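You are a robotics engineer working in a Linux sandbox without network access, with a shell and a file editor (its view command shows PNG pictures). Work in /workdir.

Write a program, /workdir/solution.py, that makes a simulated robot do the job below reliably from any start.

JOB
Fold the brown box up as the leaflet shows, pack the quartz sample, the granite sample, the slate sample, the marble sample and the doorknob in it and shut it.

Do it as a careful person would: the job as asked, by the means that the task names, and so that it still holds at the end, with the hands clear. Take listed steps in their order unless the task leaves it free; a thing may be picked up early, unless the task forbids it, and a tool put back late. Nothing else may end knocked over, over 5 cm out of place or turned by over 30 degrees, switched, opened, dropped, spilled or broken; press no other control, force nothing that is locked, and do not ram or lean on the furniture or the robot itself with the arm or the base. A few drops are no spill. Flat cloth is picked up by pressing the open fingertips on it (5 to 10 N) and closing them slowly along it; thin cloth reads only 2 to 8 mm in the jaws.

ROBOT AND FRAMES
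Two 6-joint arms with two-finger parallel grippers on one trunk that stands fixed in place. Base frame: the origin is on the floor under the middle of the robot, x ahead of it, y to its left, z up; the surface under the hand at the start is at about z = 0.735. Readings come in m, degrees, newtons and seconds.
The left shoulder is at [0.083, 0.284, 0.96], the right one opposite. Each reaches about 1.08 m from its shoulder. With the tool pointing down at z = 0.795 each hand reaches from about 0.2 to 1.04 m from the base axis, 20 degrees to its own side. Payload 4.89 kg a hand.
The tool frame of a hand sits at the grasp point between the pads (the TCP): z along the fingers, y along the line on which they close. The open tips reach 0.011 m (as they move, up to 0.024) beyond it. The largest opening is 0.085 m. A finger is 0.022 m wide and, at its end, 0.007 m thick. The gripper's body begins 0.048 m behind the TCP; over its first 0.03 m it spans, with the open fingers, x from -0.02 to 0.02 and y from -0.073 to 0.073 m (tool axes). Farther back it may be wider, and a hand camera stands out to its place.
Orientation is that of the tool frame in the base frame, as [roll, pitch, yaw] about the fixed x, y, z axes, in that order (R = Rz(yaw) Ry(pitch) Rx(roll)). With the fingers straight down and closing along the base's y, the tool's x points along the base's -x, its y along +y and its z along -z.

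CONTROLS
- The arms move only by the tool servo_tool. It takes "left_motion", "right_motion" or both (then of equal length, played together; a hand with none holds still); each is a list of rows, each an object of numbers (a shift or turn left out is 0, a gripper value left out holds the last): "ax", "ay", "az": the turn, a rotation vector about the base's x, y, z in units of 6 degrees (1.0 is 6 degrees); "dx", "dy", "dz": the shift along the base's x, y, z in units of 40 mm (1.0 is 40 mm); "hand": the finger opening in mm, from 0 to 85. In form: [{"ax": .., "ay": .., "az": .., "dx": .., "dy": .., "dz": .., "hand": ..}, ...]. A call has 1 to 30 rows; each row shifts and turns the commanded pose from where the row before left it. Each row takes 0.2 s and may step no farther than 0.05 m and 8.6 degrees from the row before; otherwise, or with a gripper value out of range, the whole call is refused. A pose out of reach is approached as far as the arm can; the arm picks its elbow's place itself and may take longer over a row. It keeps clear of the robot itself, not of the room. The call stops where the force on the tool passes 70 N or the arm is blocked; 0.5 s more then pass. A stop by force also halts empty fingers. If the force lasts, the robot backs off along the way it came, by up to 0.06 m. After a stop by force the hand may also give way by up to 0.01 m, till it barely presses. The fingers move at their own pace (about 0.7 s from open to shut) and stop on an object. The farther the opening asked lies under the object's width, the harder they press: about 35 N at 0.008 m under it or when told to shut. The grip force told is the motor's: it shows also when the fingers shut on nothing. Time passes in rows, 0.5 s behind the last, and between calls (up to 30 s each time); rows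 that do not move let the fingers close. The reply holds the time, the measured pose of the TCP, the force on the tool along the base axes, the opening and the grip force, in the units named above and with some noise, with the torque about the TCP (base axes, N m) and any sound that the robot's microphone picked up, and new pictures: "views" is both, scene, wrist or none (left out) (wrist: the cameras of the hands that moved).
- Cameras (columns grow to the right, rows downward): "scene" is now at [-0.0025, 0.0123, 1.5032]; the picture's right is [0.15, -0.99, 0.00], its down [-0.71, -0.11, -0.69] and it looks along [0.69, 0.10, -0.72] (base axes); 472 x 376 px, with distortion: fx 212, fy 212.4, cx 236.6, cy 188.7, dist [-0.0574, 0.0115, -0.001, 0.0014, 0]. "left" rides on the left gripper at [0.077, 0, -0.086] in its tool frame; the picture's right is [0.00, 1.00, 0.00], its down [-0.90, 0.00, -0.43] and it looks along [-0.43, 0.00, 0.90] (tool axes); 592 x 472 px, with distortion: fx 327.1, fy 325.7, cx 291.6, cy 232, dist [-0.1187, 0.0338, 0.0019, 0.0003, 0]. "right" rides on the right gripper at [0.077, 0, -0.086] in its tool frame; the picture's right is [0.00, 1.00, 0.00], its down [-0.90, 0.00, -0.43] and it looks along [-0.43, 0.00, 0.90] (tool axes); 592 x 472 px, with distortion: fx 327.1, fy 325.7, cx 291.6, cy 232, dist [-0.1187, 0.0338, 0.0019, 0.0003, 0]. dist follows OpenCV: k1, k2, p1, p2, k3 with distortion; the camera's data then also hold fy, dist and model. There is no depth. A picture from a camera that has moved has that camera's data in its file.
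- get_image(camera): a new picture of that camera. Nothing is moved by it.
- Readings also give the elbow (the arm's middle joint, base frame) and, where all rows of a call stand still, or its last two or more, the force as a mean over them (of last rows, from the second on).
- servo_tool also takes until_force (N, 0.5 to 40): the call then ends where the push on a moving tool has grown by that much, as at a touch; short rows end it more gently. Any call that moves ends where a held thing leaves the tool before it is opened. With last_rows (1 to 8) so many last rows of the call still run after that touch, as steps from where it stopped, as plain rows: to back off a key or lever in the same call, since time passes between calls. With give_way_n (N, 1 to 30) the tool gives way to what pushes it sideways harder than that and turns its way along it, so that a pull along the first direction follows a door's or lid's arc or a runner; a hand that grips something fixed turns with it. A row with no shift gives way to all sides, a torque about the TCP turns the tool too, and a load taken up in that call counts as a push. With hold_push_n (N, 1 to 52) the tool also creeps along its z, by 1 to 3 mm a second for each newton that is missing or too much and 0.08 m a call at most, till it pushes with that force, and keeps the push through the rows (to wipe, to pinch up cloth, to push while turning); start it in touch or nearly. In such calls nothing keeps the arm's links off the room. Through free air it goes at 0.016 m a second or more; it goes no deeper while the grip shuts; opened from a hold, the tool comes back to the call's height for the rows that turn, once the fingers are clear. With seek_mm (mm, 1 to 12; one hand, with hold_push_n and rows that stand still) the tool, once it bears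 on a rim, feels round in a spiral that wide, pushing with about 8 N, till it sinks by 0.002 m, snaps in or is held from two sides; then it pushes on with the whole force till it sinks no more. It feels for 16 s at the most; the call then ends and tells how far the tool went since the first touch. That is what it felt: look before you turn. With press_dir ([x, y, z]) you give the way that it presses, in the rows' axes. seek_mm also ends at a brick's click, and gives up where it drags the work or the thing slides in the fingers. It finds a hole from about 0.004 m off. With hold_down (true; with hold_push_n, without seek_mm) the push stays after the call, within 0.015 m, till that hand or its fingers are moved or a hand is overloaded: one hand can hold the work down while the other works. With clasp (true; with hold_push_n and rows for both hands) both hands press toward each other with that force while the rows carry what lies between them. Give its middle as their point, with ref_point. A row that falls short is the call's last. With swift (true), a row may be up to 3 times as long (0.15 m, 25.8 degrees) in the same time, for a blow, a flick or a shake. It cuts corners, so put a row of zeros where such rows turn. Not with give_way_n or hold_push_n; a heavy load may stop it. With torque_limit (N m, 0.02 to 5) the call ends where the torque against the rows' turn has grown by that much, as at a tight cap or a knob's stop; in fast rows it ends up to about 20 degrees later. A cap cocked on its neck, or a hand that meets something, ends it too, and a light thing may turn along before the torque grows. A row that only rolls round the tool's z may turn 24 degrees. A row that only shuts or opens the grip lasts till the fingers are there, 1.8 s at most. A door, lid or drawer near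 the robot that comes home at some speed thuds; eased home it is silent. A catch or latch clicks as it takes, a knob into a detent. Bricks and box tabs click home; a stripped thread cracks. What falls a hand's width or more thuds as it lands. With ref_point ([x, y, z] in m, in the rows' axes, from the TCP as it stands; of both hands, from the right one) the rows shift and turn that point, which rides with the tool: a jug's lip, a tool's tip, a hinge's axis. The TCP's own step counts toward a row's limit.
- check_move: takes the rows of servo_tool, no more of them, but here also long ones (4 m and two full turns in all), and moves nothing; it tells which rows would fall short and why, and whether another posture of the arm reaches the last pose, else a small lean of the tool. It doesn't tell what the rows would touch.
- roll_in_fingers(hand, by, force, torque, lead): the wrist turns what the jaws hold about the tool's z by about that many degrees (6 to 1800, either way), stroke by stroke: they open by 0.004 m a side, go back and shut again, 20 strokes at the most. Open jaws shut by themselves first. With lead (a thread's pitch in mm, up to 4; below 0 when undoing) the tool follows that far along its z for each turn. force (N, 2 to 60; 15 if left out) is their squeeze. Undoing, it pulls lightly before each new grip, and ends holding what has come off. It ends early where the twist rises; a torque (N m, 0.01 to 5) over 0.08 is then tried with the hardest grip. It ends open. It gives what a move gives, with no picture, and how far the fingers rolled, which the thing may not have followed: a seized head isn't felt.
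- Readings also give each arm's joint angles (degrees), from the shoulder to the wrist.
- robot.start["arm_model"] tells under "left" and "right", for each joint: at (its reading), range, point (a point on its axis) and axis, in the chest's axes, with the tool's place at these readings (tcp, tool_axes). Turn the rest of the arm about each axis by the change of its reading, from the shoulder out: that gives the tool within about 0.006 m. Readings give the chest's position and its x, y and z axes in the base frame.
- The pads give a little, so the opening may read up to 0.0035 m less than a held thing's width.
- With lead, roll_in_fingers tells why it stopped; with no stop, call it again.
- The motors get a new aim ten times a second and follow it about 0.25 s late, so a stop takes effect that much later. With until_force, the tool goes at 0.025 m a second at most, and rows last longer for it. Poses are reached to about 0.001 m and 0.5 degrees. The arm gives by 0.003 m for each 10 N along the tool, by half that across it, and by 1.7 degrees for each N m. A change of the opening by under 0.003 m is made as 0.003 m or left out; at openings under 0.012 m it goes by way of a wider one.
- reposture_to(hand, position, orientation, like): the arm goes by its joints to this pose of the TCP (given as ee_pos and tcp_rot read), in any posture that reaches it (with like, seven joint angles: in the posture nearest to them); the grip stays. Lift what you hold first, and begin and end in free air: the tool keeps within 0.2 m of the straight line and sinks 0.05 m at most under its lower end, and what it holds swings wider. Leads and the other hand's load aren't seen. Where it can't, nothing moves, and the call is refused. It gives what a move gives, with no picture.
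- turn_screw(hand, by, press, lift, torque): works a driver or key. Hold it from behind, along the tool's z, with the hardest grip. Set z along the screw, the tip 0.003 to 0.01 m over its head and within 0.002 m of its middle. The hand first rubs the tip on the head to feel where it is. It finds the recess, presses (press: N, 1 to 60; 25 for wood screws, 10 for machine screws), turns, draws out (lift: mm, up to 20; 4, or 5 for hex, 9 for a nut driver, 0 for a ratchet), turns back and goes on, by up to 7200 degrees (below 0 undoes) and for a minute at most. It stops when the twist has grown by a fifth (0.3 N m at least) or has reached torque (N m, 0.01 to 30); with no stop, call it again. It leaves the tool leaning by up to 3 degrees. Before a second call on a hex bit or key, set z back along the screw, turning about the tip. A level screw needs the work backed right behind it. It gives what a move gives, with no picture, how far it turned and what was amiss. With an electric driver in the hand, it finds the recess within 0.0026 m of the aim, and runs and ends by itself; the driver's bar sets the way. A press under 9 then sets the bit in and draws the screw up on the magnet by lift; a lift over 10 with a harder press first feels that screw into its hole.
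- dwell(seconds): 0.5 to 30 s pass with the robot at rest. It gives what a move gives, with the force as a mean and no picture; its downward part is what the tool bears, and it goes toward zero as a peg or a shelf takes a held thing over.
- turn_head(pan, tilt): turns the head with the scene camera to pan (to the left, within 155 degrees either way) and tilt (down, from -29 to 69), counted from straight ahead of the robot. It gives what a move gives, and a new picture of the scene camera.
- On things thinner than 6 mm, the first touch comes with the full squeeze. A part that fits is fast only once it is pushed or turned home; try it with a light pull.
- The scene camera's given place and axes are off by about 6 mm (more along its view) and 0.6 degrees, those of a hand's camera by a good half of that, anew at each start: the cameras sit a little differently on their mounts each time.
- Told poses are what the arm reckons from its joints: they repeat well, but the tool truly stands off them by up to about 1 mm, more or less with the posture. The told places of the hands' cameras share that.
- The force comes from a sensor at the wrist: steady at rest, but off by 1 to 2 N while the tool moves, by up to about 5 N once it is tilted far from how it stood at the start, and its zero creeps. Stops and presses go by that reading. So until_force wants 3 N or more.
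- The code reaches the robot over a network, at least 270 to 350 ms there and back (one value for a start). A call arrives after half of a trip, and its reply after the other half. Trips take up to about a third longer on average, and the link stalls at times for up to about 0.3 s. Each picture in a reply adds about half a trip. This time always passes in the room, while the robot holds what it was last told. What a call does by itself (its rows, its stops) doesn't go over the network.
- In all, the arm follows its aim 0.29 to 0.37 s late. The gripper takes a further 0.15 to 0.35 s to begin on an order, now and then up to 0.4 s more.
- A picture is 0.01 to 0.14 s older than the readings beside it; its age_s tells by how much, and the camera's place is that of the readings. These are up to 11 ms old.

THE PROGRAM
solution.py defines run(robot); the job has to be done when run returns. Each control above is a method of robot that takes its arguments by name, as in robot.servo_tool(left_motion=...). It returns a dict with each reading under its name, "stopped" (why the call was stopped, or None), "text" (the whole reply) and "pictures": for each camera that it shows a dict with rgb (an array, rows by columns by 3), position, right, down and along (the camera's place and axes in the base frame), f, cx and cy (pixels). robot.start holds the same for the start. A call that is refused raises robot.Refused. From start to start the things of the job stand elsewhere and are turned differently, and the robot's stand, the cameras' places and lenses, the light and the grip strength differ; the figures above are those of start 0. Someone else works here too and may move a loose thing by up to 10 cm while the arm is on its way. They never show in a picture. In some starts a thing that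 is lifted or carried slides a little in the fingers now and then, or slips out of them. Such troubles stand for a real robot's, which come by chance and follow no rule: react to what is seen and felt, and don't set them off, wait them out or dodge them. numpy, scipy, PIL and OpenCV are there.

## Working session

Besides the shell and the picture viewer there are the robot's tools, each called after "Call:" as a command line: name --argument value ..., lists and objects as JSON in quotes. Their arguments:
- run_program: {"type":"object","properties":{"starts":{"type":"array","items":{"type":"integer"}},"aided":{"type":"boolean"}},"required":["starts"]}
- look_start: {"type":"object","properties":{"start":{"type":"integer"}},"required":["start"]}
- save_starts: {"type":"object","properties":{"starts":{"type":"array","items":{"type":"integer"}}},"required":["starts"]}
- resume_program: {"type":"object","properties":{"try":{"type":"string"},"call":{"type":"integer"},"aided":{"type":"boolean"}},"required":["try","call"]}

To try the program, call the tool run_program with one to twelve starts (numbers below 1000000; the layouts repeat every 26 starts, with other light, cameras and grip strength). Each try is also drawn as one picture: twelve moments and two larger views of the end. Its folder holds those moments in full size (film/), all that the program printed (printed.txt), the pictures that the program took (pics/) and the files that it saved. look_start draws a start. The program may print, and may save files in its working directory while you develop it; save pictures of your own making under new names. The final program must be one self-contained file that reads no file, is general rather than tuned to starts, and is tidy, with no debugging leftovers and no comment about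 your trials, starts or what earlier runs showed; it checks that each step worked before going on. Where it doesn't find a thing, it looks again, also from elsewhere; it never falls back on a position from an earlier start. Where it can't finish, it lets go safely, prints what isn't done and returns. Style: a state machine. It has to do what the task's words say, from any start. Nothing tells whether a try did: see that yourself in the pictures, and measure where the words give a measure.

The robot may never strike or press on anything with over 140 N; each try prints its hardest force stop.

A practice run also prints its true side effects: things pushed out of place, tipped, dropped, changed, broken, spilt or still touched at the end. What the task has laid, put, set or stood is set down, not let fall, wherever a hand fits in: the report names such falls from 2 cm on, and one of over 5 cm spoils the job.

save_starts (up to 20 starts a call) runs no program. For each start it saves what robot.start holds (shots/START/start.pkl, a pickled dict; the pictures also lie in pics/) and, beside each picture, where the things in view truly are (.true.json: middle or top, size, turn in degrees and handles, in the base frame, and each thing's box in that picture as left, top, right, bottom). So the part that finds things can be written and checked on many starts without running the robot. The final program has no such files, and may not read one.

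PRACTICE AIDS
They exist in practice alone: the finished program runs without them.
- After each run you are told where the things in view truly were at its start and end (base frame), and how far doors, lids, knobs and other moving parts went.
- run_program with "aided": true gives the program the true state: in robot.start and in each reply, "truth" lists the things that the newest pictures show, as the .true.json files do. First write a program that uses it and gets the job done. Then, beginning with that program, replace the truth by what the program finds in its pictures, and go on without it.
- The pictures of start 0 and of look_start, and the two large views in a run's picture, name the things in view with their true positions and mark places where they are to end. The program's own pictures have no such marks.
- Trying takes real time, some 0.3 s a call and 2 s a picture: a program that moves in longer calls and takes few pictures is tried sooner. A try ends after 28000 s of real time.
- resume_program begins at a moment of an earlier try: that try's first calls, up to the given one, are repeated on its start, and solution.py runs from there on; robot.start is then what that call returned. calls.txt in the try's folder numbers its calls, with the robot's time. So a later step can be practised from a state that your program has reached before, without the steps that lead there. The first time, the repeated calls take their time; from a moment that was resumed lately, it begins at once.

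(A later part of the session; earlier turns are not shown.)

```bash
cd /workdir && cat dev/src/c_vision.py
```

```text
# ------------------------------------------------------------------ seeing lines

SLANTS = np.arange(0, 180, 15)
BROWN, BLUE = -0.22, -0.73      # limits of a colour's warmth, counted from that of card and wood


def tints(rgb, floor):
    """Log brightness, redness and yellowness."""
    red, green, blue = np.moveaxis(np.log(rgb + floor), -1, 0)
    return np.dstack([green, red - green, green - blue])


def bell(slant, length, width):
    """A filter that smooths along a line of this slant, and each tap's distance from that line."""
    row, column = np.mgrid[-10:11, -10:11]
    along, across = column * cos(slant) + row * sin(slant), row * cos(slant) - column * sin(slant)
    weights = np.exp(-((along / length) ** 2 + (across / width) ** 2) / 2)
    return weights / weights.sum(), across


def beside(image, slant, distance):
    return [np.roll(image, (round(way * cos(slant)), round(-way * sin(slant))), (0, 1)) for way in (-distance, distance)]


def sharp_steps(image, slant):
    """The height of the colour step across a line of this slant; soft slopes, such as shadows, count little."""
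    weights = np.multiply(*bell(slant, 3.5, 1))
    steps = np.linalg.norm(cv2.filter2D(image, -1, weights / weights[weights > 0].sum()), axis=-1)
    return np.maximum(steps - np.minimum(*beside(steps, slant, 3.4)), 0)


def dashed_lines(image, slant):
    """How strongly a narrow line of this slant is dashed, as the cut edge of corrugated card is."""
    ripple = np.abs(cv2.filter2D(image, -1, bell(slant, 0.8, 0.8)[0] - bell(slant, 3, 0.8)[0]))
    ripple = cv2.filter2D(ripple, -1, bell(slant, 5, 0.9)[0])
    return np.maximum(ripple - np.maximum(*beside(ripple, slant, 4.5)), 0)


def clear_of_gripper(shape, opening):
    """The part of a hand camera's picture that its own fingers do not hide."""
    mask, inner = np.pad(np.ones(np.subtract(shape, 2), np.uint8), 1), 1.3 * opening
    top = 264 + inner / 7
    finger = np.array([(inner - 9, top), (inner + 42, top), (inner + 70, 330), (305, 430 - 0.7 * inner), (305, 480),
                       (-5, 480), (-5, 415), (inner - 32, 415), (inner - 20, 300)])
    for side in (-1, 1):
        cv2.fillPoly(mask, [(finger * (side, 1) + (shape[1] / 2 - 2, 0)).astype(np.int32)], 0)
    return mask > 0


class View:
    """A hand camera's picture. Its mount is the camera's error: a shift and a turn in its own axes."""

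    def __init__(self, hand, picture, opening, mount):
        self.hand = hand
        self.told = 1000 * np.array(picture['position']), np.transpose([picture[k] for k in ('right', 'down', 'along')])
        self.focus, self.centre = vec(picture['f'], picture['fy']), vec(picture['cx'], picture['cy'])
        self.distortion = picture['dist']
        self.remount(mount)
        rgb = picture['rgb']
        self.clear = clear_of_gripper(rgb.shape[:2], opening)
        self.colour = tints(cv2.GaussianBlur(rgb, (0, 0), 2), 4)
        self.colour -= np.median(self.colour[self.clear & (self.colour[..., 1:].sum(-1) > 0.3)], axis=0)
        self.warmth, self.greenness = self.colour[..., 2] + self.colour[..., 1], self.colour[..., 2] - self.colour[..., 1]
        brown = self.clear & ndimage.binary_erosion(self.warmth > BROWN, iterations=3)
        weighted = tints(rgb, 15) * np.float32([1, 3, 2])
        steps = np.array([sharp_steps(weighted, slant) for slant in SLANTS])
        faint = 0.025 + 1.5 * np.percentile(steps[:, brown], 80)
        self.outlines = Cue(self, steps, 2 * faint, self.clear)
        self.card_outlines = Cue(self, steps, faint, brown)
        self.dashes = Cue(self, np.array([dashed_lines(weighted[..., 0], slant) for slant in SLANTS]), 0.015, brown)

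    def remount(self, mount):
        position, axes = self.told
        self.position = position + axes @ mount[:3]
        self.axes = axes @ Rotation.from_rotvec(mount[3:], degrees=True).as_matrix()

    def project(self, points):
        local = (points - self.position) @ self.axes
        depth = np.maximum(local[..., 2], 20)
        x, y = local[..., 0] / depth, local[..., 1] / depth
        k1, k2, p1, p2, k3 = self.distortion
        square = x * x + y * y
        gain = 1 + square * (k1 + square * (k2 + square * k3)) + 2 * (p1 * y + p2 * x)
        return np.stack([x * gain + p2 * square, y * gain + p1 * square], axis=-1) * self.focus + self.centre

    def cells(self, pixels):
        rows, columns = self.clear.shape
        return (np.clip(pixels[..., 1] + 0.5, 0, rows - 1).astype(int),
                np.clip(pixels[..., 0] + 0.5, 0, columns - 1).astype(int))

    def at(self, image, points):
        """What a map of the picture holds at these points."""
        return image[self.cells(self.project(points))]


class Cue:
    """How strongly a view shows one kind of line at each slant and pixel. A model's edge is a pair of near points."""

    def __init__(self, view, strength, faint, mask):
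        self.view, self.strength, self.faint = weakref.proxy(view), strength, faint
        self.mask = ndimage.binary_erosion(mask, iterations=2)
        self.spread = {0: np.rint(255 * self.clarity(strength)).astype(np.uint8)}

    def lines(self, edges):
        """The pixel, direction and slant number of each edge."""
        ends = self.view.project(edges)
        direction = ends[..., 1, :] - ends[..., 0, :]
        slant = np.rint(np.arctan2(direction[..., 1], direction[..., 0]) / np.pi * len(SLANTS)).astype(int)
        return ends[..., 0, :] + direction / 2, direction, slant % len(SLANTS)

    def shares(self, edges):
        """Edges that fall on one another in the picture share one vote."""
        pixels = self.lines(edges)[0]
        return 1 / np.maximum(KDTree(pixels).query_ball_point(pixels, 5, return_length=True), 1)

    def clarity(self, strength):
        return strength / (strength + self.faint)

    def support(self, edges, slack=1):
        """From -0.5 to 0.5: whether the picture shows each edge within slack pixels; 0 where it cannot tell."""
        if slack not in self.spread:
            kernel = np.ones((2 * slack + 1,) * 2, np.uint8)
            self.spread[slack] = np.array([cv2.dilate(layer, kernel) for layer in self.spread[0]])
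        pixels, _, slant = self.lines(edges)
        rows, columns = self.view.cells(pixels)
        return (self.spread[slack][slant, rows, columns] / 255 - 0.5) * self.mask[rows, columns]

    def nearest(self, edges, reach):
        """For each edge: the pixel of the line that the picture shows nearby, its normal and its weight."""
        pixels, direction, slant = self.lines(edges)
        normal = direction[:, ::-1] * (-1, 1) / (np.linalg.norm(direction, axis=1, keepdims=True) + 1e-6)
        offsets = np.arange(-reach - 1, reach + 1.1, 0.5)
        probes = pixels[:, None] + offsets[:, None] * normal[:, None]
        profile = ndimage.map_coordinates(
            self.strength, [slant[:, None] + 0 * offsets, probes[..., 1], probes[..., 0]], order=1)
        before, here, after = profile[:, :-4], profile[:, 2:-2], profile[:, 4:]
        merit = self.clarity(here) * (here > before) * (here >= after) * np.exp(-(offsets[2:-2] / reach) ** 2)
        best = np.arange(len(edges)), merit.argmax(axis=1)
        bend = np.minimum(before[best] - 2 * here[best] + after[best], -1e-6)
        offset = offsets[2:-2][best[1]] + np.clip((before[best] - after[best]) / (2 * bend), -0.5, 0.5)
        weight = self.clarity(here[best]) ** 2 * (merit[best] > 0) * self.mask[self.view.cells(pixels)]
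        return pixels + offset[:, None] * normal, normal, weight * self.shares(edges)


def grid(*ranges):
    return np.stack(np.meshgrid(*ranges, indexing='ij'), axis=-1).reshape(-1, len(ranges))


def around(reach, step):
    return np.arange(-np.ceil(reach / step), np.ceil(reach / step) + 1) * step


def edges_along(corners, spacing):
    """Edges spread over the sides of a polygon."""
    edges = []
    for start, end in zip(np.array(corners, float), np.roll(corners, -1, axis=0)):
        length = np.linalg.norm(end - start)
        count = round(length / spacing)
        edges += [start + (end - start) * ((k + 0.5) / count + vec(-1, 1) / length)[:, None] for k in range(count)]
    return np.array(edges)


def laid_at(points, frames):
    """The points of a shape in the base frame, for each of many frames."""
    frames = np.reshape(frames, (-1,) + (1,) * (points.ndim - 1) + (3,))
    c, s, (u, v, z) = cos(frames[..., 2]), sin(frames[..., 2]), np.moveaxis(points, -1, 0)
    return np.stack([frames[..., 0] + c * u - s * v, frames[..., 1] + s * u + c * v, TABLE_Z + z + 0 * c], axis=-1)


def laid(shape, frame):
    """A shape is a list of cues, each with the edges that it should show."""
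    return [(cue, frame.to_base(edges)) for cue, edges in shape]


def votes(shape, slack=1):
    return np.concatenate([cue.support(edges, slack) * cue.shares(edges) for cue, edges in shape])


def fit_of(shape):
    """The mean support of those edges that can be judged, lessened if they are few."""
    judged = sum((cue.support(edges) != 0) @ cue.shares(edges) for cue, edges in shape)
    return votes(shape).sum() / max(judged, 20)


def search(shape, guess, reach, swing, step):
    """The frame within reach and swing of a guess at which a shape is best borne out, from coarse to fine."""
    view, outline = shape[0][0].view, shape[0][1]
    pivot = outline.mean(axis=(0, 1)) * (1, 1, 0)
    middle, radius = guess.to_base(pivot), np.sqrt(2 * np.mean((outline - pivot)[..., :2] ** 2))
    steps, scale = vec(step, step, np.degrees(step / radius)), view.focus[0] / np.linalg.norm(view.position - middle)
    frames = vec(*middle[:2], guess.yaw) + grid(around(reach, step), around(reach, step), around(swing, steps[2]))
    parts = [(cue, edges - pivot, cue.shares(guess.to_base(edges))) for cue, edges in shape]
    while True:
        skip, slack = 1 + len(outline) * len(frames) // 3000000, round(0.55 * steps[0] * scale)
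        scores = [sum(cue.support(laid_at(edges[::skip], some), slack) @ shares[::skip] for cue, edges, shares in parts)
                  for some in np.array_split(frames, 1 + len(frames) // 300)]
        frames = frames[np.argsort(-np.concatenate(scores))[:30]]
        if steps[0] < 1:
            x, y, yaw = frames[0]
            return Frame(*(vec(x, y, 0) - turned(Z, yaw) @ pivot)[:2], yaw)
        steps /= 2
        frames = np.unique((frames[:, None] + grid(*[(-1, 0, 1)] * 3) * steps).reshape(-1, 3).round(4), axis=0)


def adjust(shape_for, guess, expected, leeway):
    """Least squares: the numbers for which shape_for(numbers), in the base frame, lies on the pictures' lines."""
    def pixels(numbers):
        return np.concatenate([cue.lines(edges)[0] for cue, edges in shape_for(numbers)])

    numbers, stiffness = np.array(guess, float), np.asarray(leeway, float) ** -2
    for reach in (3, 3, 2, 2, 2):
        found = [cue.nearest(edges, reach) for cue, edges in shape_for(numbers)]
        targets, normals, weights = map(np.concatenate, zip(*found))
        here = pixels(numbers)
        misses = np.sum((targets - here) * normals, axis=1)
        slopes = np.array([np.sum((pixels(numbers + 0.1 * unit) - here) * normals, axis=1) / 0.1
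                           for unit in np.eye(len(numbers))])
        weighted = slopes * weights / (1 + (2.5 * misses / reach) ** 2)
        numbers += np.linalg.solve(weighted @ slopes.T + np.diag(stiffness),
                                   weighted @ misses + stiffness * (expected - numbers))
    return numbers


# ------------------------------------------------------------------ seeing the box

SLOTS = [[(s * u, v) for u, v in ((23.5, -78), (60, -78), (60, -73.5), (23.5, -73.5))] for s in (-1, 1)]
NUMBER = {name: number for number, name in enumerate(PANELS)}


def lineage(name):
    return [name] + lineage(PANELS[name].parent) if name else []


class BoxModel:
    """The edges of both faces of each panel and the dashed middle of its cut edges, and which of them can be seen."""

    CORNER, FINENESS = vec(-130, -190), 3

    def __init__(self):
        self.pattern = np.full((520 * self.FINENESS, 260 * self.FINENESS), -1, np.int8)
        outlines = [(NUMBER[name], panel.outline) for name, panel in PANELS.items()]
        for number, outline in outlines + [(-1, slot) for slot in SLOTS]:
            cv2.fillPoly(self.pattern, [np.rint((outline - self.CORNER) * self.FINENESS).astype(np.int32)], number)
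        parts = [(number, edges_along([(u, v, z) for u, v in outline], 6))
                 for number, outline in outlines + [(NUMBER['base'], slot) for slot in SLOTS] for z in (0, 1.5, CARD)]
        flat = np.concatenate([edges for _, edges in parts])
        owner = np.concatenate([[number] * len(edges) for number, edges in parts])
        middle, along = flat.mean(axis=1), (flat[:, 1] - flat[:, 0]) / 2
        neighbours = np.array([self.panel_at(middle + side * np.cross(along, Z)) for side in (-1, 1)])
        crease = np.where(neighbours.min(axis=0) >= 0, neighbours.max(axis=0), -1)
        inner_corner, dashed = (crease >= 0) & (middle[:, 2] == CARD), middle[:, 2] == 1.5
        flat[inner_corner] += np.array([vec(*panel.out, 0) for panel in PANELS.values()])[owner[inner_corner], None] * 1.6
        keep = np.where(dashed, (crease < 0) & (np.abs(along[:, 1]) > 0.7), ~inner_corner | (crease == owner))
        self.flat, self.owner, self.crease, self.dashed = flat[keep], owner[keep], crease[keep], dashed[keep]

    def panel_at(self, points):
        cells = np.clip(np.rint((points[..., :2] - self.CORNER) * self.FINENESS), 0,
                        np.subtract(self.pattern.shape[::-1], 1)).astype(int)
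        return self.pattern[cells[..., 1], cells[..., 0]]

    def posed(self, angles):
        """Each panel's turn and shift, and all edges in the box frame."""
        turns, shifts = map(np.array, zip(*[placing(name, angles) for name in PANELS]))
        return turns, shifts, self.flat @ turns[self.owner].transpose(0, 2, 1) + shifts[self.owner, None]

    def in_sight(self, view, panels, frame, angles):
        """For each cue, the numbers of those edges of the panels that it should show."""
        turns, shifts, edges = self.posed(angles)
        folded = np.array([abs(angles[name]) > 25 for name in PANELS] + [True])
        chosen = np.flatnonzero(np.isin(self.owner, [NUMBER[name] for name in panels]) & folded[self.crease])
        starts = (edges[chosen].mean(axis=1) - shifts[:, None]) @ turns
        rays = (frame.from_base(view.position) - shifts[:, None]) @ turns - starts
        rays /= np.linalg.norm(rays, axis=-1, keepdims=True)
        hidden = self.dashed[chosen] & (np.abs(rays[self.owner[chosen], np.arange(len(chosen)), 2]) > 0.75)
        for face in (0, CARD):
            way = (face - starts[..., 2]) / (rays[..., 2] + 1e-9)
            met = self.panel_at(starts + way[..., None] * rays) == np.arange(len(PANELS))[:, None]
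            hidden |= np.any(met & (way > 0.5), axis=0)
        chosen = chosen[~hidden]
        return [(view.card_outlines, chosen[~self.dashed[chosen]]), (view.dashes, chosen[self.dashed[chosen]])]

    def shape(self, sight, angles):
        edges = self.posed(angles)[2]
        return [(cue, edges[chosen]) for cue, chosen in sight if len(chosen)]


# ------------------------------------------------------------------ seeing the things

BOARD = 8.0
SURE_FIT, LIKELY_FIT, LEAST_FIT = 0.15, 0.1, 0.05
Solid = namedtuple('Solid', 'width height top')
SAMPLE = Solid(36, 20, ((28, -18), (28, 18), (-28, 18), (-28, -18)))
KNOB = Solid(32, 21, tuple((15.5 * cos(angle), 15.5 * sin(angle)) for angle in range(0, 360, 15)))
Thing = namedtuple('Thing', 'solid frame floor fit look')

# What is to be packed: each thing's shape, and the brightness and greenness that tell it from the others.
THINGS = {'quartz sample': (SAMPLE, (0.7, 0)), 'granite sample': (SAMPLE, (-0.7, 0)),
          'slate sample': (SAMPLE, (0.1, 0)), 'marble sample': (SAMPLE, (0.2, 0.25)), 'doorknob': (KNOB, (0, 0.4))}


def tinted_like(view, solid, points):
    """Whether the picture has the colour of brass, or of stone, at these points."""
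    warmth, clear = view.at(view.warmth, points), view.at(view.clear, points)
    if solid is KNOB:
        return clear & (warmth > BROWN) & (view.at(view.greenness, points) > 0.24)
    return clear & (warmth < BROWN) & (warmth > BLUE - 0.08)


def fit_solid(view, solid, spot):
    """The thing that lies about this spot, on the blue board or on something brown."""
    rim, swing = edges_along([(u, v, 0) for u, v in solid.top], 4), 90 * (solid is SAMPLE)
    frame = search([(view.outlines, rim + (BOARD / 2 + solid.height) * Z)], Frame(*spot, 0), 8, swing, 4)
    outward, sight = np.cross(rim[:, 1] - rim[:, 0], Z) / 2, frame.from_base(view.position) - rim[:, 0]
    facing = np.sum(outward * sight, axis=1) / sight[:, 2]
    ground = np.median(view.at(view.warmth, frame.to_base(rim[:, 0] + 5 * outward + BOARD / 2 * Z)[facing > -0.2]))
    floor = BOARD if ground < BROWN - 0.2 else CARD / 2
    top = rim + (floor + solid.height) * Z
    shape = [(view.outlines, np.r_[top, rim[facing > 0.3] + floor * Z])]
    frame = search(shape, frame, 4, 0, 2)
    frame = Frame(*adjust(lambda numbers: laid(shape, Frame(*numbers)), frame, frame, (3, 3, 3)))
    support, side = view.outlines.support(frame.to_base(top)), np.rint(np.arctan2(*outward.T[:2]) / np.pi * 2) % 4
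    face = frame.to_base(np.concatenate([top[:, 0] * (share, share, 1) for share in (0.3, 0.6, 0.85)]))
    fit = (support.mean() + min(support[side == k].mean() for k in range(4))) / 2
    fit -= max(0, 0.7 - tinted_like(view, solid, face).mean())
    if floor == BOARD:
        fit -= 2 * max(0, 0.1 + ground - np.median(view.at(view.warmth, face)))
    look = np.percentile(view.at(view.colour[..., 0], face), 10), np.median(view.at(view.greenness, face))
    return Thing(solid, frame, floor, fit, vec(*look))


def distinct(found):
    """The surest things first, and of those that overlap only the surest."""
    kept = []
    for thing in sorted(found, key=lambda thing: -thing.fit):
        if all(np.hypot(*np.subtract(thing.frame, other.frame)[:2]) > 32 for other in kept):
            kept.append(thing)
    return kept


def find_solids(view, spots, least_fit):
    """All samples and knobs that lie about any of these spots."""
    found = []
    for solid in (SAMPLE, KNOB):
        tops = np.c_[spots, np.full(len(spots), TABLE_Z + solid.height + BOARD / 2)]
        tinted = tinted_like(view, solid, tops[:, None] + grid((-6, 0, 6), (-6, 0, 6), (0,))).mean(axis=1)
        found += [fit_solid(view, solid, spot) for spot in spots[tinted > 0.8]]
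    return distinct(thing for thing in found if thing.fit > least_fit)


def named(found, names):
    """Gives the surest of the things found the names that suit their shapes and looks best."""
    things = {}
    for solid in (SAMPLE, KNOB):
        alike = [name for name in names if THINGS[name][0] is solid]
        best = [thing for thing in found if thing.solid is solid][:len(alike)]
        costs = [[np.sum(((thing.look - THINGS[name][1]) * (1, 3)) ** 2) for name in alike] for thing in best]
        pairs = optimize.linear_sum_assignment(np.reshape(costs, (len(best), len(alike))))
        things.update({alike[column]: best[row] for row, column in zip(*pairs)})
    return things


class Eyes:
    """What is known of the cameras' mounts, the table's edge, the box's place and its panels' angles."""

    MOUNT_LEEWAY = (3, 3, 5, 0.35, 0.35, 0.35)
    GOOD_FIT = 0.15
    TABLE_THICKNESS = 27.0

    def __init__(self):
        self.box = BoxModel()
        self.edge, self.frame, self.fit, self.angles = None, None, 0, dict.fromkeys(PANELS, 0.0)
        self.mounts = {hand: np.zeros(6) for hand in HANDS}

    def shape(self, view, panels, frame, angles):
        return self.box.shape(self.box.in_sight(view, panels, frame, angles), angles)

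    def scan(self, view, name, panels, frame, angles):
        """The angle of a panel at which the box's edges are best borne out."""
        def score(angle, slack):
            shape = self.shape(view, panels, frame, {**angles, name: angle})
            return votes(laid(shape, frame), slack).sum() - abs(angle - angles[name]) / 80

        step = min(4, 150 / reach_of(name))
        rough = sorted(np.arange(-70 if name.endswith(' ear') else 0, 135, step), key=lambda angle: -score(angle, 2))[:5]
        fine = np.unique(np.add.outer(rough, around(step / 2, step / 4)).round(3))
        return max(fine, key=lambda angle: score(angle, 0))

    def locate(self, shape):
        """Where a shape lies: near where it was, unless it fits clearly better farther off."""
        near, far = search(shape, self.frame, 9, 3, 3), search(shape, self.frame, 120, 45, 8)
        return far if votes(laid(shape, far)).sum() > votes(laid(shape, near)).sum() + 3 else near

    def measure(self, view, names, panels, case):
        """Searches for the box, then for the named panels' angles; returns how well all that fits, too."""
        def placed_without(unknown):
            return [panel for panel in panels if not set(lineage(panel)) & set(unknown)]

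        def shape_for(numbers):
            return laid(self.box.shape(sight, {**angles, **dict(zip(names, numbers[3:]))}), Frame(*numbers[:3]))

        angles = {**self.angles, **case}
        frame = self.locate(self.shape(view, placed_without(names), self.frame, angles))
        for done, name in enumerate(names, 1):
            angles[name] = self.scan(view, name, placed_without(names[done:]), frame, angles)
        sight = self.box.in_sight(view, panels, frame, angles)
        guess = vec(*frame, *[angles[name] for name in names])
        numbers = adjust(shape_for, guess, guess, [3, 3, 1] + [3] * len(names))
        return fit_of(shape_for(numbers)), Frame(*numbers[:3]), {**angles, **dict(zip(names, numbers[3:]))}

    def track(self, view, names, panels, cases, least_fit):
        """Measures the box's place and the named panels' angles. Each case is a guess at how other panels stand."""
        self.fit, frame, angles = max((self.measure(view, names, panels, case) for case in cases),
                                      key=lambda result: result[0])
        if self.fit > least_fit:
            self.frame = frame
            self.angles.update(angles)
        return self.fit > least_fit

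    def find_blank(self, view):
        """Finds the flat box anywhere on the robot's left."""
        guess = self.frame or Frame(760, 190, 0)
        return self.calibrate([view], search(self.shape(view, PANELS, guess, self.angles), guess, 220, 50, 10))

    def calibrate(self, views, frame):
        """Fits the box's place and the cameras' mounts to views of the box, which lies about at frame."""
        def shape_for(numbers):
            for view in views:
                view.remount(numbers[3:].reshape(2, 6)[HANDS.index(view.hand)])
            return laid(sum(shapes, []), Frame(*numbers[:3]))

        def pixels(shape):
            return np.concatenate([cue.lines(edges)[0] for cue, edges in shape]).ravel()

        def misses(numbers):
            return np.r_[(pixels(shape_for(numbers)) - seen) / 10, (numbers - expected) / leeway]

        def best_match(view, shape):
            """The shape's pixels where it matches best, with the camera a little nearer or farther."""
            matches = []
            for depth in around(10, 5):
                view.remount(vec(0, 0, depth, 0, 0, 0))
                placed = laid(shape, search(shape, frame, 16, 3, 4))
                matches.append((votes(placed).sum(), pixels(placed)))
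            return max(matches, key=lambda match: match[0])[1]

        shapes = [self.shape(view, PANELS, frame, self.angles) for view in views]
        seen = np.concatenate([best_match(view, shape) for view, shape in zip(views, shapes)])
        expected, leeway = vec(*frame, *np.zeros(12)), vec(10, 10, 3, *self.MOUNT_LEEWAY * 2)
        numbers = optimize.least_squares(misses, expected, x_scale=leeway, max_nfev=5).x
        for _ in range(2):
            numbers = adjust(shape_for, numbers, expected, leeway)
        self.fit = min(fit_of([part]) for part in shape_for(numbers) if part[0] is part[0].view.card_outlines)
        if self.fit > self.GOOD_FIT:
            self.frame, self.mounts = Frame(*numbers[:3]), dict(zip(HANDS, numbers[3:].reshape(2, 6)))
        return self.fit > self.GOOD_FIT

    def find_edge(self, view):
        """Finds the x of the table's near edge: a long line beyond which the picture is redder."""
        camera = view.position
        xs = self.edge + around(35, 1.0) if self.edge else camera[0] + np.arange(-80.0, 300)
        points = grid(xs, camera[1] + around(330, 4), (TABLE_Z,)).reshape(len(xs), -1, 3)
        on_box = ndimage.binary_dilation(self.box.panel_at(self.frame.from_base(points)) >= 0, np.ones((9, 5)))
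        bare = view.at(view.clear & (view.warmth > BROWN - 0.3), points) & ~on_box
        bare = ndimage.binary_erosion(bare, np.ones((17, 1)))
        redness = ndimage.uniform_filter1d(view.at(view.colour[..., 1], points), 8, axis=0)
        step = np.clip(np.roll(redness, -6, axis=0) - np.roll(redness, 6, axis=0), -0.05, 0.08) / 0.08
        line = view.outlines.support(points[:, :, None] + np.outer((-1, 1), Y), 0) + 0.5
        merit = np.prod([(part * bare).sum(axis=1) / np.maximum(bare.sum(axis=1), 25) for part in (step, line)], axis=0)
        if merit.max() > 0.12:
            seen = xs[merit.argmax()]
            self.edge = seen + max(0, seen - camera[0]) * self.TABLE_THICKNESS / (camera[2] - TABLE_Z)
        return merit.max() > 0.12

    def cloth_on_blank(self, view):
        """If blue cloth reaches the flat box's far edge: a spot (u, v) on the cloth, just off that edge."""
        points = grid(np.arange(40, 200, 2), np.arange(0, 330, 2), (CARD,)).reshape(80, -1, 3)
        blue = ndimage.binary_opening(view.at(view.clear & (view.warmth < BLUE), self.frame.to_base(points)))
        off_card = 2 * ndimage.distance_transform_edt(self.box.panel_at(points) < 0)
        patches, count = ndimage.label(blue & (off_card < 5))
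        sizes = np.bincount(patches.ravel(), minlength=2)[1:]
        if sizes.max() < 6:
            return None
        middle = points[patches == 1 + sizes.argmax()].mean(axis=0)
        inside = np.minimum(2 * ndimage.distance_transform_edt(blue), 12)
        merit = inside - np.abs(off_card - 16) - np.linalg.norm(points - middle, axis=-1) / 4
        return points.reshape(-1, 3)[merit.argmax(), :2]

    def things(self, view):
        """The samples and knobs that the view shows outside the box."""
        spots = grid(self.edge + np.arange(6, 350, 12), view.position[1] + around(250, 12))
        outside = np.abs(self.frame.from_base(np.c_[spots, np.zeros(len(spots))])[:, :2]).max(axis=1) > 72
        return find_solids(view, spots[outside], LIKELY_FIT)

    def contents(self, view):
        return find_solids(view, self.frame.to_base(grid(around(60, 12), around(60, 12), (0,)))[:, :2], SURE_FIT)

    def closer(self, view, thing):
        """The thing as a close view shows it, or None if it is no longer there."""
        found = find_solids(view, thing.frame[:2] + grid(around(20, 10), around(20, 10)), LEAST_FIT)
        return next((near for near in found if near.solid is thing.solid
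                     and np.hypot(*np.subtract(near.frame, thing.frame)[:2]) < 25), None)
```

```bash
cd /workdir && cat dev/src/d_moves.py
```

```text
# ------------------------------------------------------------------ ways to bend card

def astride(crease, lean):
    """Tool axes with the jaws across a crease and the wrist leaning outward, and the side of the outer finger."""
    side = np.sign(crease.out @ (X + Y))
    return leaning(right=-side * lean, yaw=-90 if abs(crease.out @ X) > 0.5 else 0), side


def peel(hands, crease, length, lift=38, push=13):
    """Starts a panel that lies flat on the table: a left fingertip presses on its cut edge and carries it up."""
    axes, side = astride(crease, 7)

    def pose(angle, radius, z):
        return finger_at(crease.back(angle, radius) + z * Z, axes, 40, side)

    hands.go('left', pose(0, length + 7, 70), pose(0, length + 7, 5), rest=3)
    unloaded = hands.force('left')
    z, radius = -0.7, length - 4
    hands.go('left', pose(0, length + 6, z), step=3.5, rest=3)
    z += np.clip(0.3 * ((hands.force('left') - unloaded)[2] - 1.5), -0.5, 2)
    for _ in range(3):
        hands.go('left', pose(0, radius, z), step=3.5, rest=3)
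        missing = push - (hands.force('left') - unloaded) @ crease.out
        if missing < 2:
            break
        radius -= min(4, GIVE * missing)
    hands.go('left', *[pose(angle, radius, z) for angle in np.linspace(0, lift, 7)[1:]], step=5, rest=2)
    carried = (hands.force('left') - unloaded) @ crease.out > 4
    hands.go('left', pose(0, length + 7, length * sin(lift)), step=15)
    return carried


def bend_over(hands, crease, length, start, top, seconds, lean, bite=10, opening=24, pinch=0):
    """The left hand's outer finger takes a panel by its edge and bends it over."""
    axes, side = astride(crease, lean)

    def pose(angle, clear=0):
        if angle < 90 - lean:
            point = crease.back(angle, length + clear - np.interp(angle, [20, 50], [pinch, 0])) + bite * axes[:, 2]
        else:
            point = crease.back(angle, length - bite)
        return finger_at(point, axes, opening, side)

    outside = pose(start, clear=9 + pinch)
    hands.go('left', at_height(outside, max(hands.pose('left').tip[2], 30)), rest=3)
    hands.go('left', outside, step=20)
    hands.go('left', *map(pose, np.linspace(start, top, 17)), step=10, rest=2)
    hands.wait(seconds)
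    away = finger_at(crease.point + length * crease.out + (length + 25) * Z, axes, opening, side)
    hands.go('left', *map(pose, np.linspace(top, min(top - 65, 70), 6)), away, step=20)


def bend_near_side(hands, start, top, seconds):
    """The shut right hand comes up under the side that overhangs the table and bends it over."""
    crease = crease_of('near side').moved(-40 * Y)

    def pose(angle):
        axes = leaning(back=np.interp(angle, [90, 160], [48, 20]), yaw=np.interp(angle, [60, 140], [20, 0]))
        return Pose(crease.back(angle, 36) + FINGER_HALF_WIDTH * axes[:, 0], axes)

    hands.go('right', shifted(pose(start), u=-22, z=90), shifted(pose(start), u=-22))
    hands.go('right', *map(pose, np.linspace(start, top, 17)), step=12, rest=2)
    hands.wait(seconds)
    hands.go('right', *map(pose, np.linspace(top, 75, 5)[1:]), shifted(pose(75), u=-10, z=50), step=20)


def pushing(crease, angle, radius, axes, length, span):
    """The pose at which the shut fingers just touch a panel's outer face; span is its extent in z or v."""
    direction, normal = crease.direction(angle), crease.normal(angle)
    along = np.abs(np.cross(crease.out, crease.up))
    hull = SHUT_FINGERS @ axes.T
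    outward, sideways = radius + hull @ direction, hull @ along
    behind = (outward > 0) & (outward < length) & (sideways > span[0]) & (sideways < span[1])
    return Pose(crease.back(angle, radius) - (hull @ normal)[behind].max() * normal, axes)


def sweep(hands, hand, pose, start, top, leave, seconds=0, step=12):
    """Comes down outside a standing panel, pushes it round to top and leaves upward from the angle leave."""
    hands.go(hand, at_height(pose(start), 85), at_height(pose(start), 60))
    if not hands.go(hand, pose(start), touch=8):
        raise Setback('the fingers came down on something')
    hands.go(hand, *map(pose, np.linspace(start, top, int((top - start) / 13) + 2)[1:]), step=step, rest=3)
    hands.wait(seconds)
    back = np.linspace(top, leave, int((top - leave) / 22) + 2)[1:]
    hands.go(hand, *map(pose, back), at_height(pose(leave), 85), step=20)


def bend_ear(hands, name, start, top, seconds=0):
    """Folds an ear in from its standing side."""
    hand, axes, radius = ('right', leaning(30, 15), 38) if 'front' in name else ('left', leaning(-30), 34)
    crease = crease_of(name, {PANELS[name].parent: 90}).moved(24 * Z)
    sweep(hands, hand, lambda angle: pushing(crease, angle, radius, axes, 57, (-21, 22)), start, top, 60, seconds)


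def nudge_side(hands, name, top):
    """Pushes a standing side to the angle top: inward from outside or, for less than 90, outward from inside."""
    crease = crease_of(name).moved(-50 * Y)
    if top < 90:
        crease, top = crease._replace(out=-crease.out), 180 - top
    sweep(hands, 'right', lambda angle: pushing(crease, angle, 36, leaning(30, 15), 48, (-40, 40)),
          65, top, 70, step=6)


LIFT_SPOT = vec(-60, -166.6, 0)


def raise_front_wall(hands, top):
    """The shut right hand lifts the front wall by a spot of the inner wall that overhangs the table."""
    crease, axes = crease_of('front wall').moved(LIFT_SPOT[0] * X), leaning(back=50)
    radius = (LIFT_SPOT - crease.point) @ crease.out

    def pose(angle):
        point = crease.back(angle, radius) - FINGER_HALF_THICKNESS * sin(max(angle, 0)) * crease.normal(angle)
        return Pose(point + FINGER_HALF_WIDTH * axes[:, 0], axes)

    hands.go('right', shifted(pose(-11), u=-35, z=100), shifted(pose(-11), u=-35))
    hands.go('right', *map(pose, np.linspace(-11, top, 12)), step=16, rest=2)
    out = shifted(pose(0.4 * top), u=-35)
    hands.go('right', *map(pose, np.linspace(top, 0.4 * top, 5)[1:]), out, shifted(out, z=50), step=20)


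ROLL_U = -15.0
WALL_V = -78.3              # the middle of the doubled front wall
TABS = 2                    # each clicks as it drops into its slot


def roll_front_wall(hands):
    """One right finger stands the front wall up and the other one rolls the inner wall down."""
    def behind(wall, top, lean):
        crease = crease_of('wall top', {'front wall': wall}).moved(ROLL_U * X)
        clear = max(0, FINGER_HALF_THICKNESS * sin(wall + top + lean))
        return finger_at(crease.back(top, 33) - clear * crease.normal(top), leaning(lean), 46, 1)

    def astride_wall(lean, z, opening):
        return finger_at(vec(ROLL_U, -83.1, z), leaning(lean), opening, -1)

    start = behind(30, 8, 28)
    hands.go('right', shifted(start, v=-25, z=80), shifted(start, v=-25), behind(36, 10, 30))
    hands.go('right', behind(55, 12, 40), behind(72, 18, 50), behind(85, 28, 55), astride_wall(55, 36, 46), step=12)
    for lean, z, opening in ((45, 30, 46), (35, 25, 46), (22, 22, 46), (10, 22, 36), (0, 5, 36), (0, 5, 24)):
        hands.go('right', astride_wall(lean, z, opening), step=5, turn=4, rest=2)
        if hands.force('right')[2] > 25:
            raise Setback('the inner wall does not roll')


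def pinch_front_wall(hands):
    """Pinches the inner wall to the front wall. Its tabs may wedge on the base; a little lift frees them."""
    pinch = Pose(vec(ROLL_U, WALL_V + 1, 5), DOWN)
    for _ in range(4):
        hands.go('right', pinch, step=2, rest=6)
        if hands.opening('right') > 11:
            hands.go('right', shifted(pinch, z=5), step=2, rest=3)
        if hands.opening('right') < 11:
            return
        hands.go('right', shifted(pinch, v=6)._replace(opening=24), step=3, rest=3)
    raise Setback('the inner wall does not close up')


def press_tabs_home(hands):
    """The left hand presses on the wall's top while the right one eases its pinch and pinches again."""
    pinch = hands.pose('right')
    above = Pose(vec(48, pinch.tip[1] - 1, 62), leaning(-35, yaw=-35))
    hands.go('left', shifted(above, v=60, z=25), above, rest=2)
    hands.go('left', at_height(above, WALL_TOP - 4), step=3, rest=2)
    for _ in range(4):
        hands.go('right', pinch._replace(opening=14), rest=6)
        if hands.clicks >= TABS:
            break
        hands.go('right', pinch, rest=6)
    hands.go('left', above, shifted(above, v=100, z=40))
    hands.go('right', pinch._replace(opening=30), rest=5)
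    hands.rise('right', 70)


def press_front_wall(hands, u, depth):
    """Presses on the wall's top to send its tabs home."""
    above = Pose(vec(u, WALL_V, 62), DOWN)
    hands.go('right', at_height(above, 70), above, rest=3)
    hands.go('right', at_height(above, WALL_TOP - depth), step=3, rest=3)
    hands.rise('right', 75)


def under_lid(wall, lid, u, radius):
    """The shut left hand behind the lid's end, for these angles of back wall and lid."""
    lean, bite = 50, 15
    axes, crease = leaning(-lean), crease_of('lid', {'back wall': wall}).moved(u * X)
    edge = crease.back(lid, radius)
    tip = edge + bite * (axes[:, 2] if wall + lid < 90 - lean else -crease.direction(lid))
    return Pose(tip + FINGER_HALF_THICKNESS * np.clip((180 - wall - lid - lean) / 15, -1, 1) * axes[:, 1], axes)


def raise_back_wall(hands, top):
    """Swings back wall and lid up by the wing that overhangs the table, and lets them sink back."""
    def pose(wall):
        return under_lid(wall, 0, -92, 141.7)

    hands.go('left', shifted(pose(-2), v=30, z=90), shifted(pose(-2), v=25))
    hands.go('left', *map(pose, np.linspace(-2, top, 13)), step=18, rest=2)
    hands.go('left', *map(pose, (80, 65, 50, 35, 25)), shifted(pose(25), v=70), step=30)


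def over_corner(lid, radius=56, back=0):
    """The open left hand with one finger behind the back wall and the other on the lid."""
    opening = 70
    point = crease_of('lid', {'back wall': 90}).back(lid, radius)
    axes = leaning(-np.degrees(np.arccos((83.1 - point[1]) / opening)))
    return finger_at(point - back * axes[:, 2], axes, opening, -1)


def swing_lid_over(hands, wall):
    """Stands the back wall up and creases the lid, so that both stay leaning over the box."""
    start = max(8, wall - 19)
    low = under_lid(start, 0, 0, 153.1)
    hands.go('left', shifted(low, v=40, z=90), shifted(low, v=30))
    hands.go('left', *[under_lid(angle, 0, 0, 153.1) for angle in np.linspace(start, 90, 9)],
             *[under_lid(90, angle, 0, 153.1) for angle in (10, 20, 30, 40, 50, 60, 68)], step=18, rest=2)
    hands.go('left', *[under_lid(90, angle, 0, 153.1) for angle in (55, 40, 25, 10)], over_corner(40, back=90),
             step=25)


def tuck_lid(hands, lid):
    """The left hand brings the lid down while the right one pushes its flap in past the front wall.

    The finger on the lid leads: the one behind the back wall would push the box along if it came first.
    """
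    def at_flap(v, z):
        return Pose(vec(0, v, z) - FINGER_HALF_THICKNESS * leaning(15)[:, 1], leaning(15))

    lead = np.clip(lid + 20, 50, 66)
    hands.move(left=[over_corner(40, back=90)], right=[at_flap(-150, 120)])
    hands.move(left=[over_corner(lead - 12, back=55), over_corner(lead, back=25), over_corner(66, back=8),
                     over_corner(66)],
               right=[at_flap(-135, 110), at_flap(-125, 85), at_flap(-125, 85), at_flap(-110, 80)], step=10, rest=2)
    hands.go('right', at_flap(-88, 79), at_flap(-75, 69), at_flap(-60, 62), step=5, rest=2)
    for angle, radius, v, z in ((74, 56, -61, 58), (80, 58, -66, 57), (85, 60, -69, 57)):
        hands.move(left=[over_corner(angle, radius)], right=[at_flap(v, z)], step=4, turn=2, rest=2)
    hands.go('right', at_flap(-95, 58), at_flap(-110, 100), step=10)
    hands.go('left', over_corner(91, 62), step=4, turn=2, rest=2)
    hands.go('left', over_corner(91, 62, back=80), step=10)


def press_lid(hands):
    above = Pose(vec(0, -55, 100), leaning(20))
    hands.go('right', above, at_height(above, 62))
    hands.go('right', at_height(above, WALL_TOP - 1), step=3, rest=2)
    hands.go('right', above, step=10)
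```

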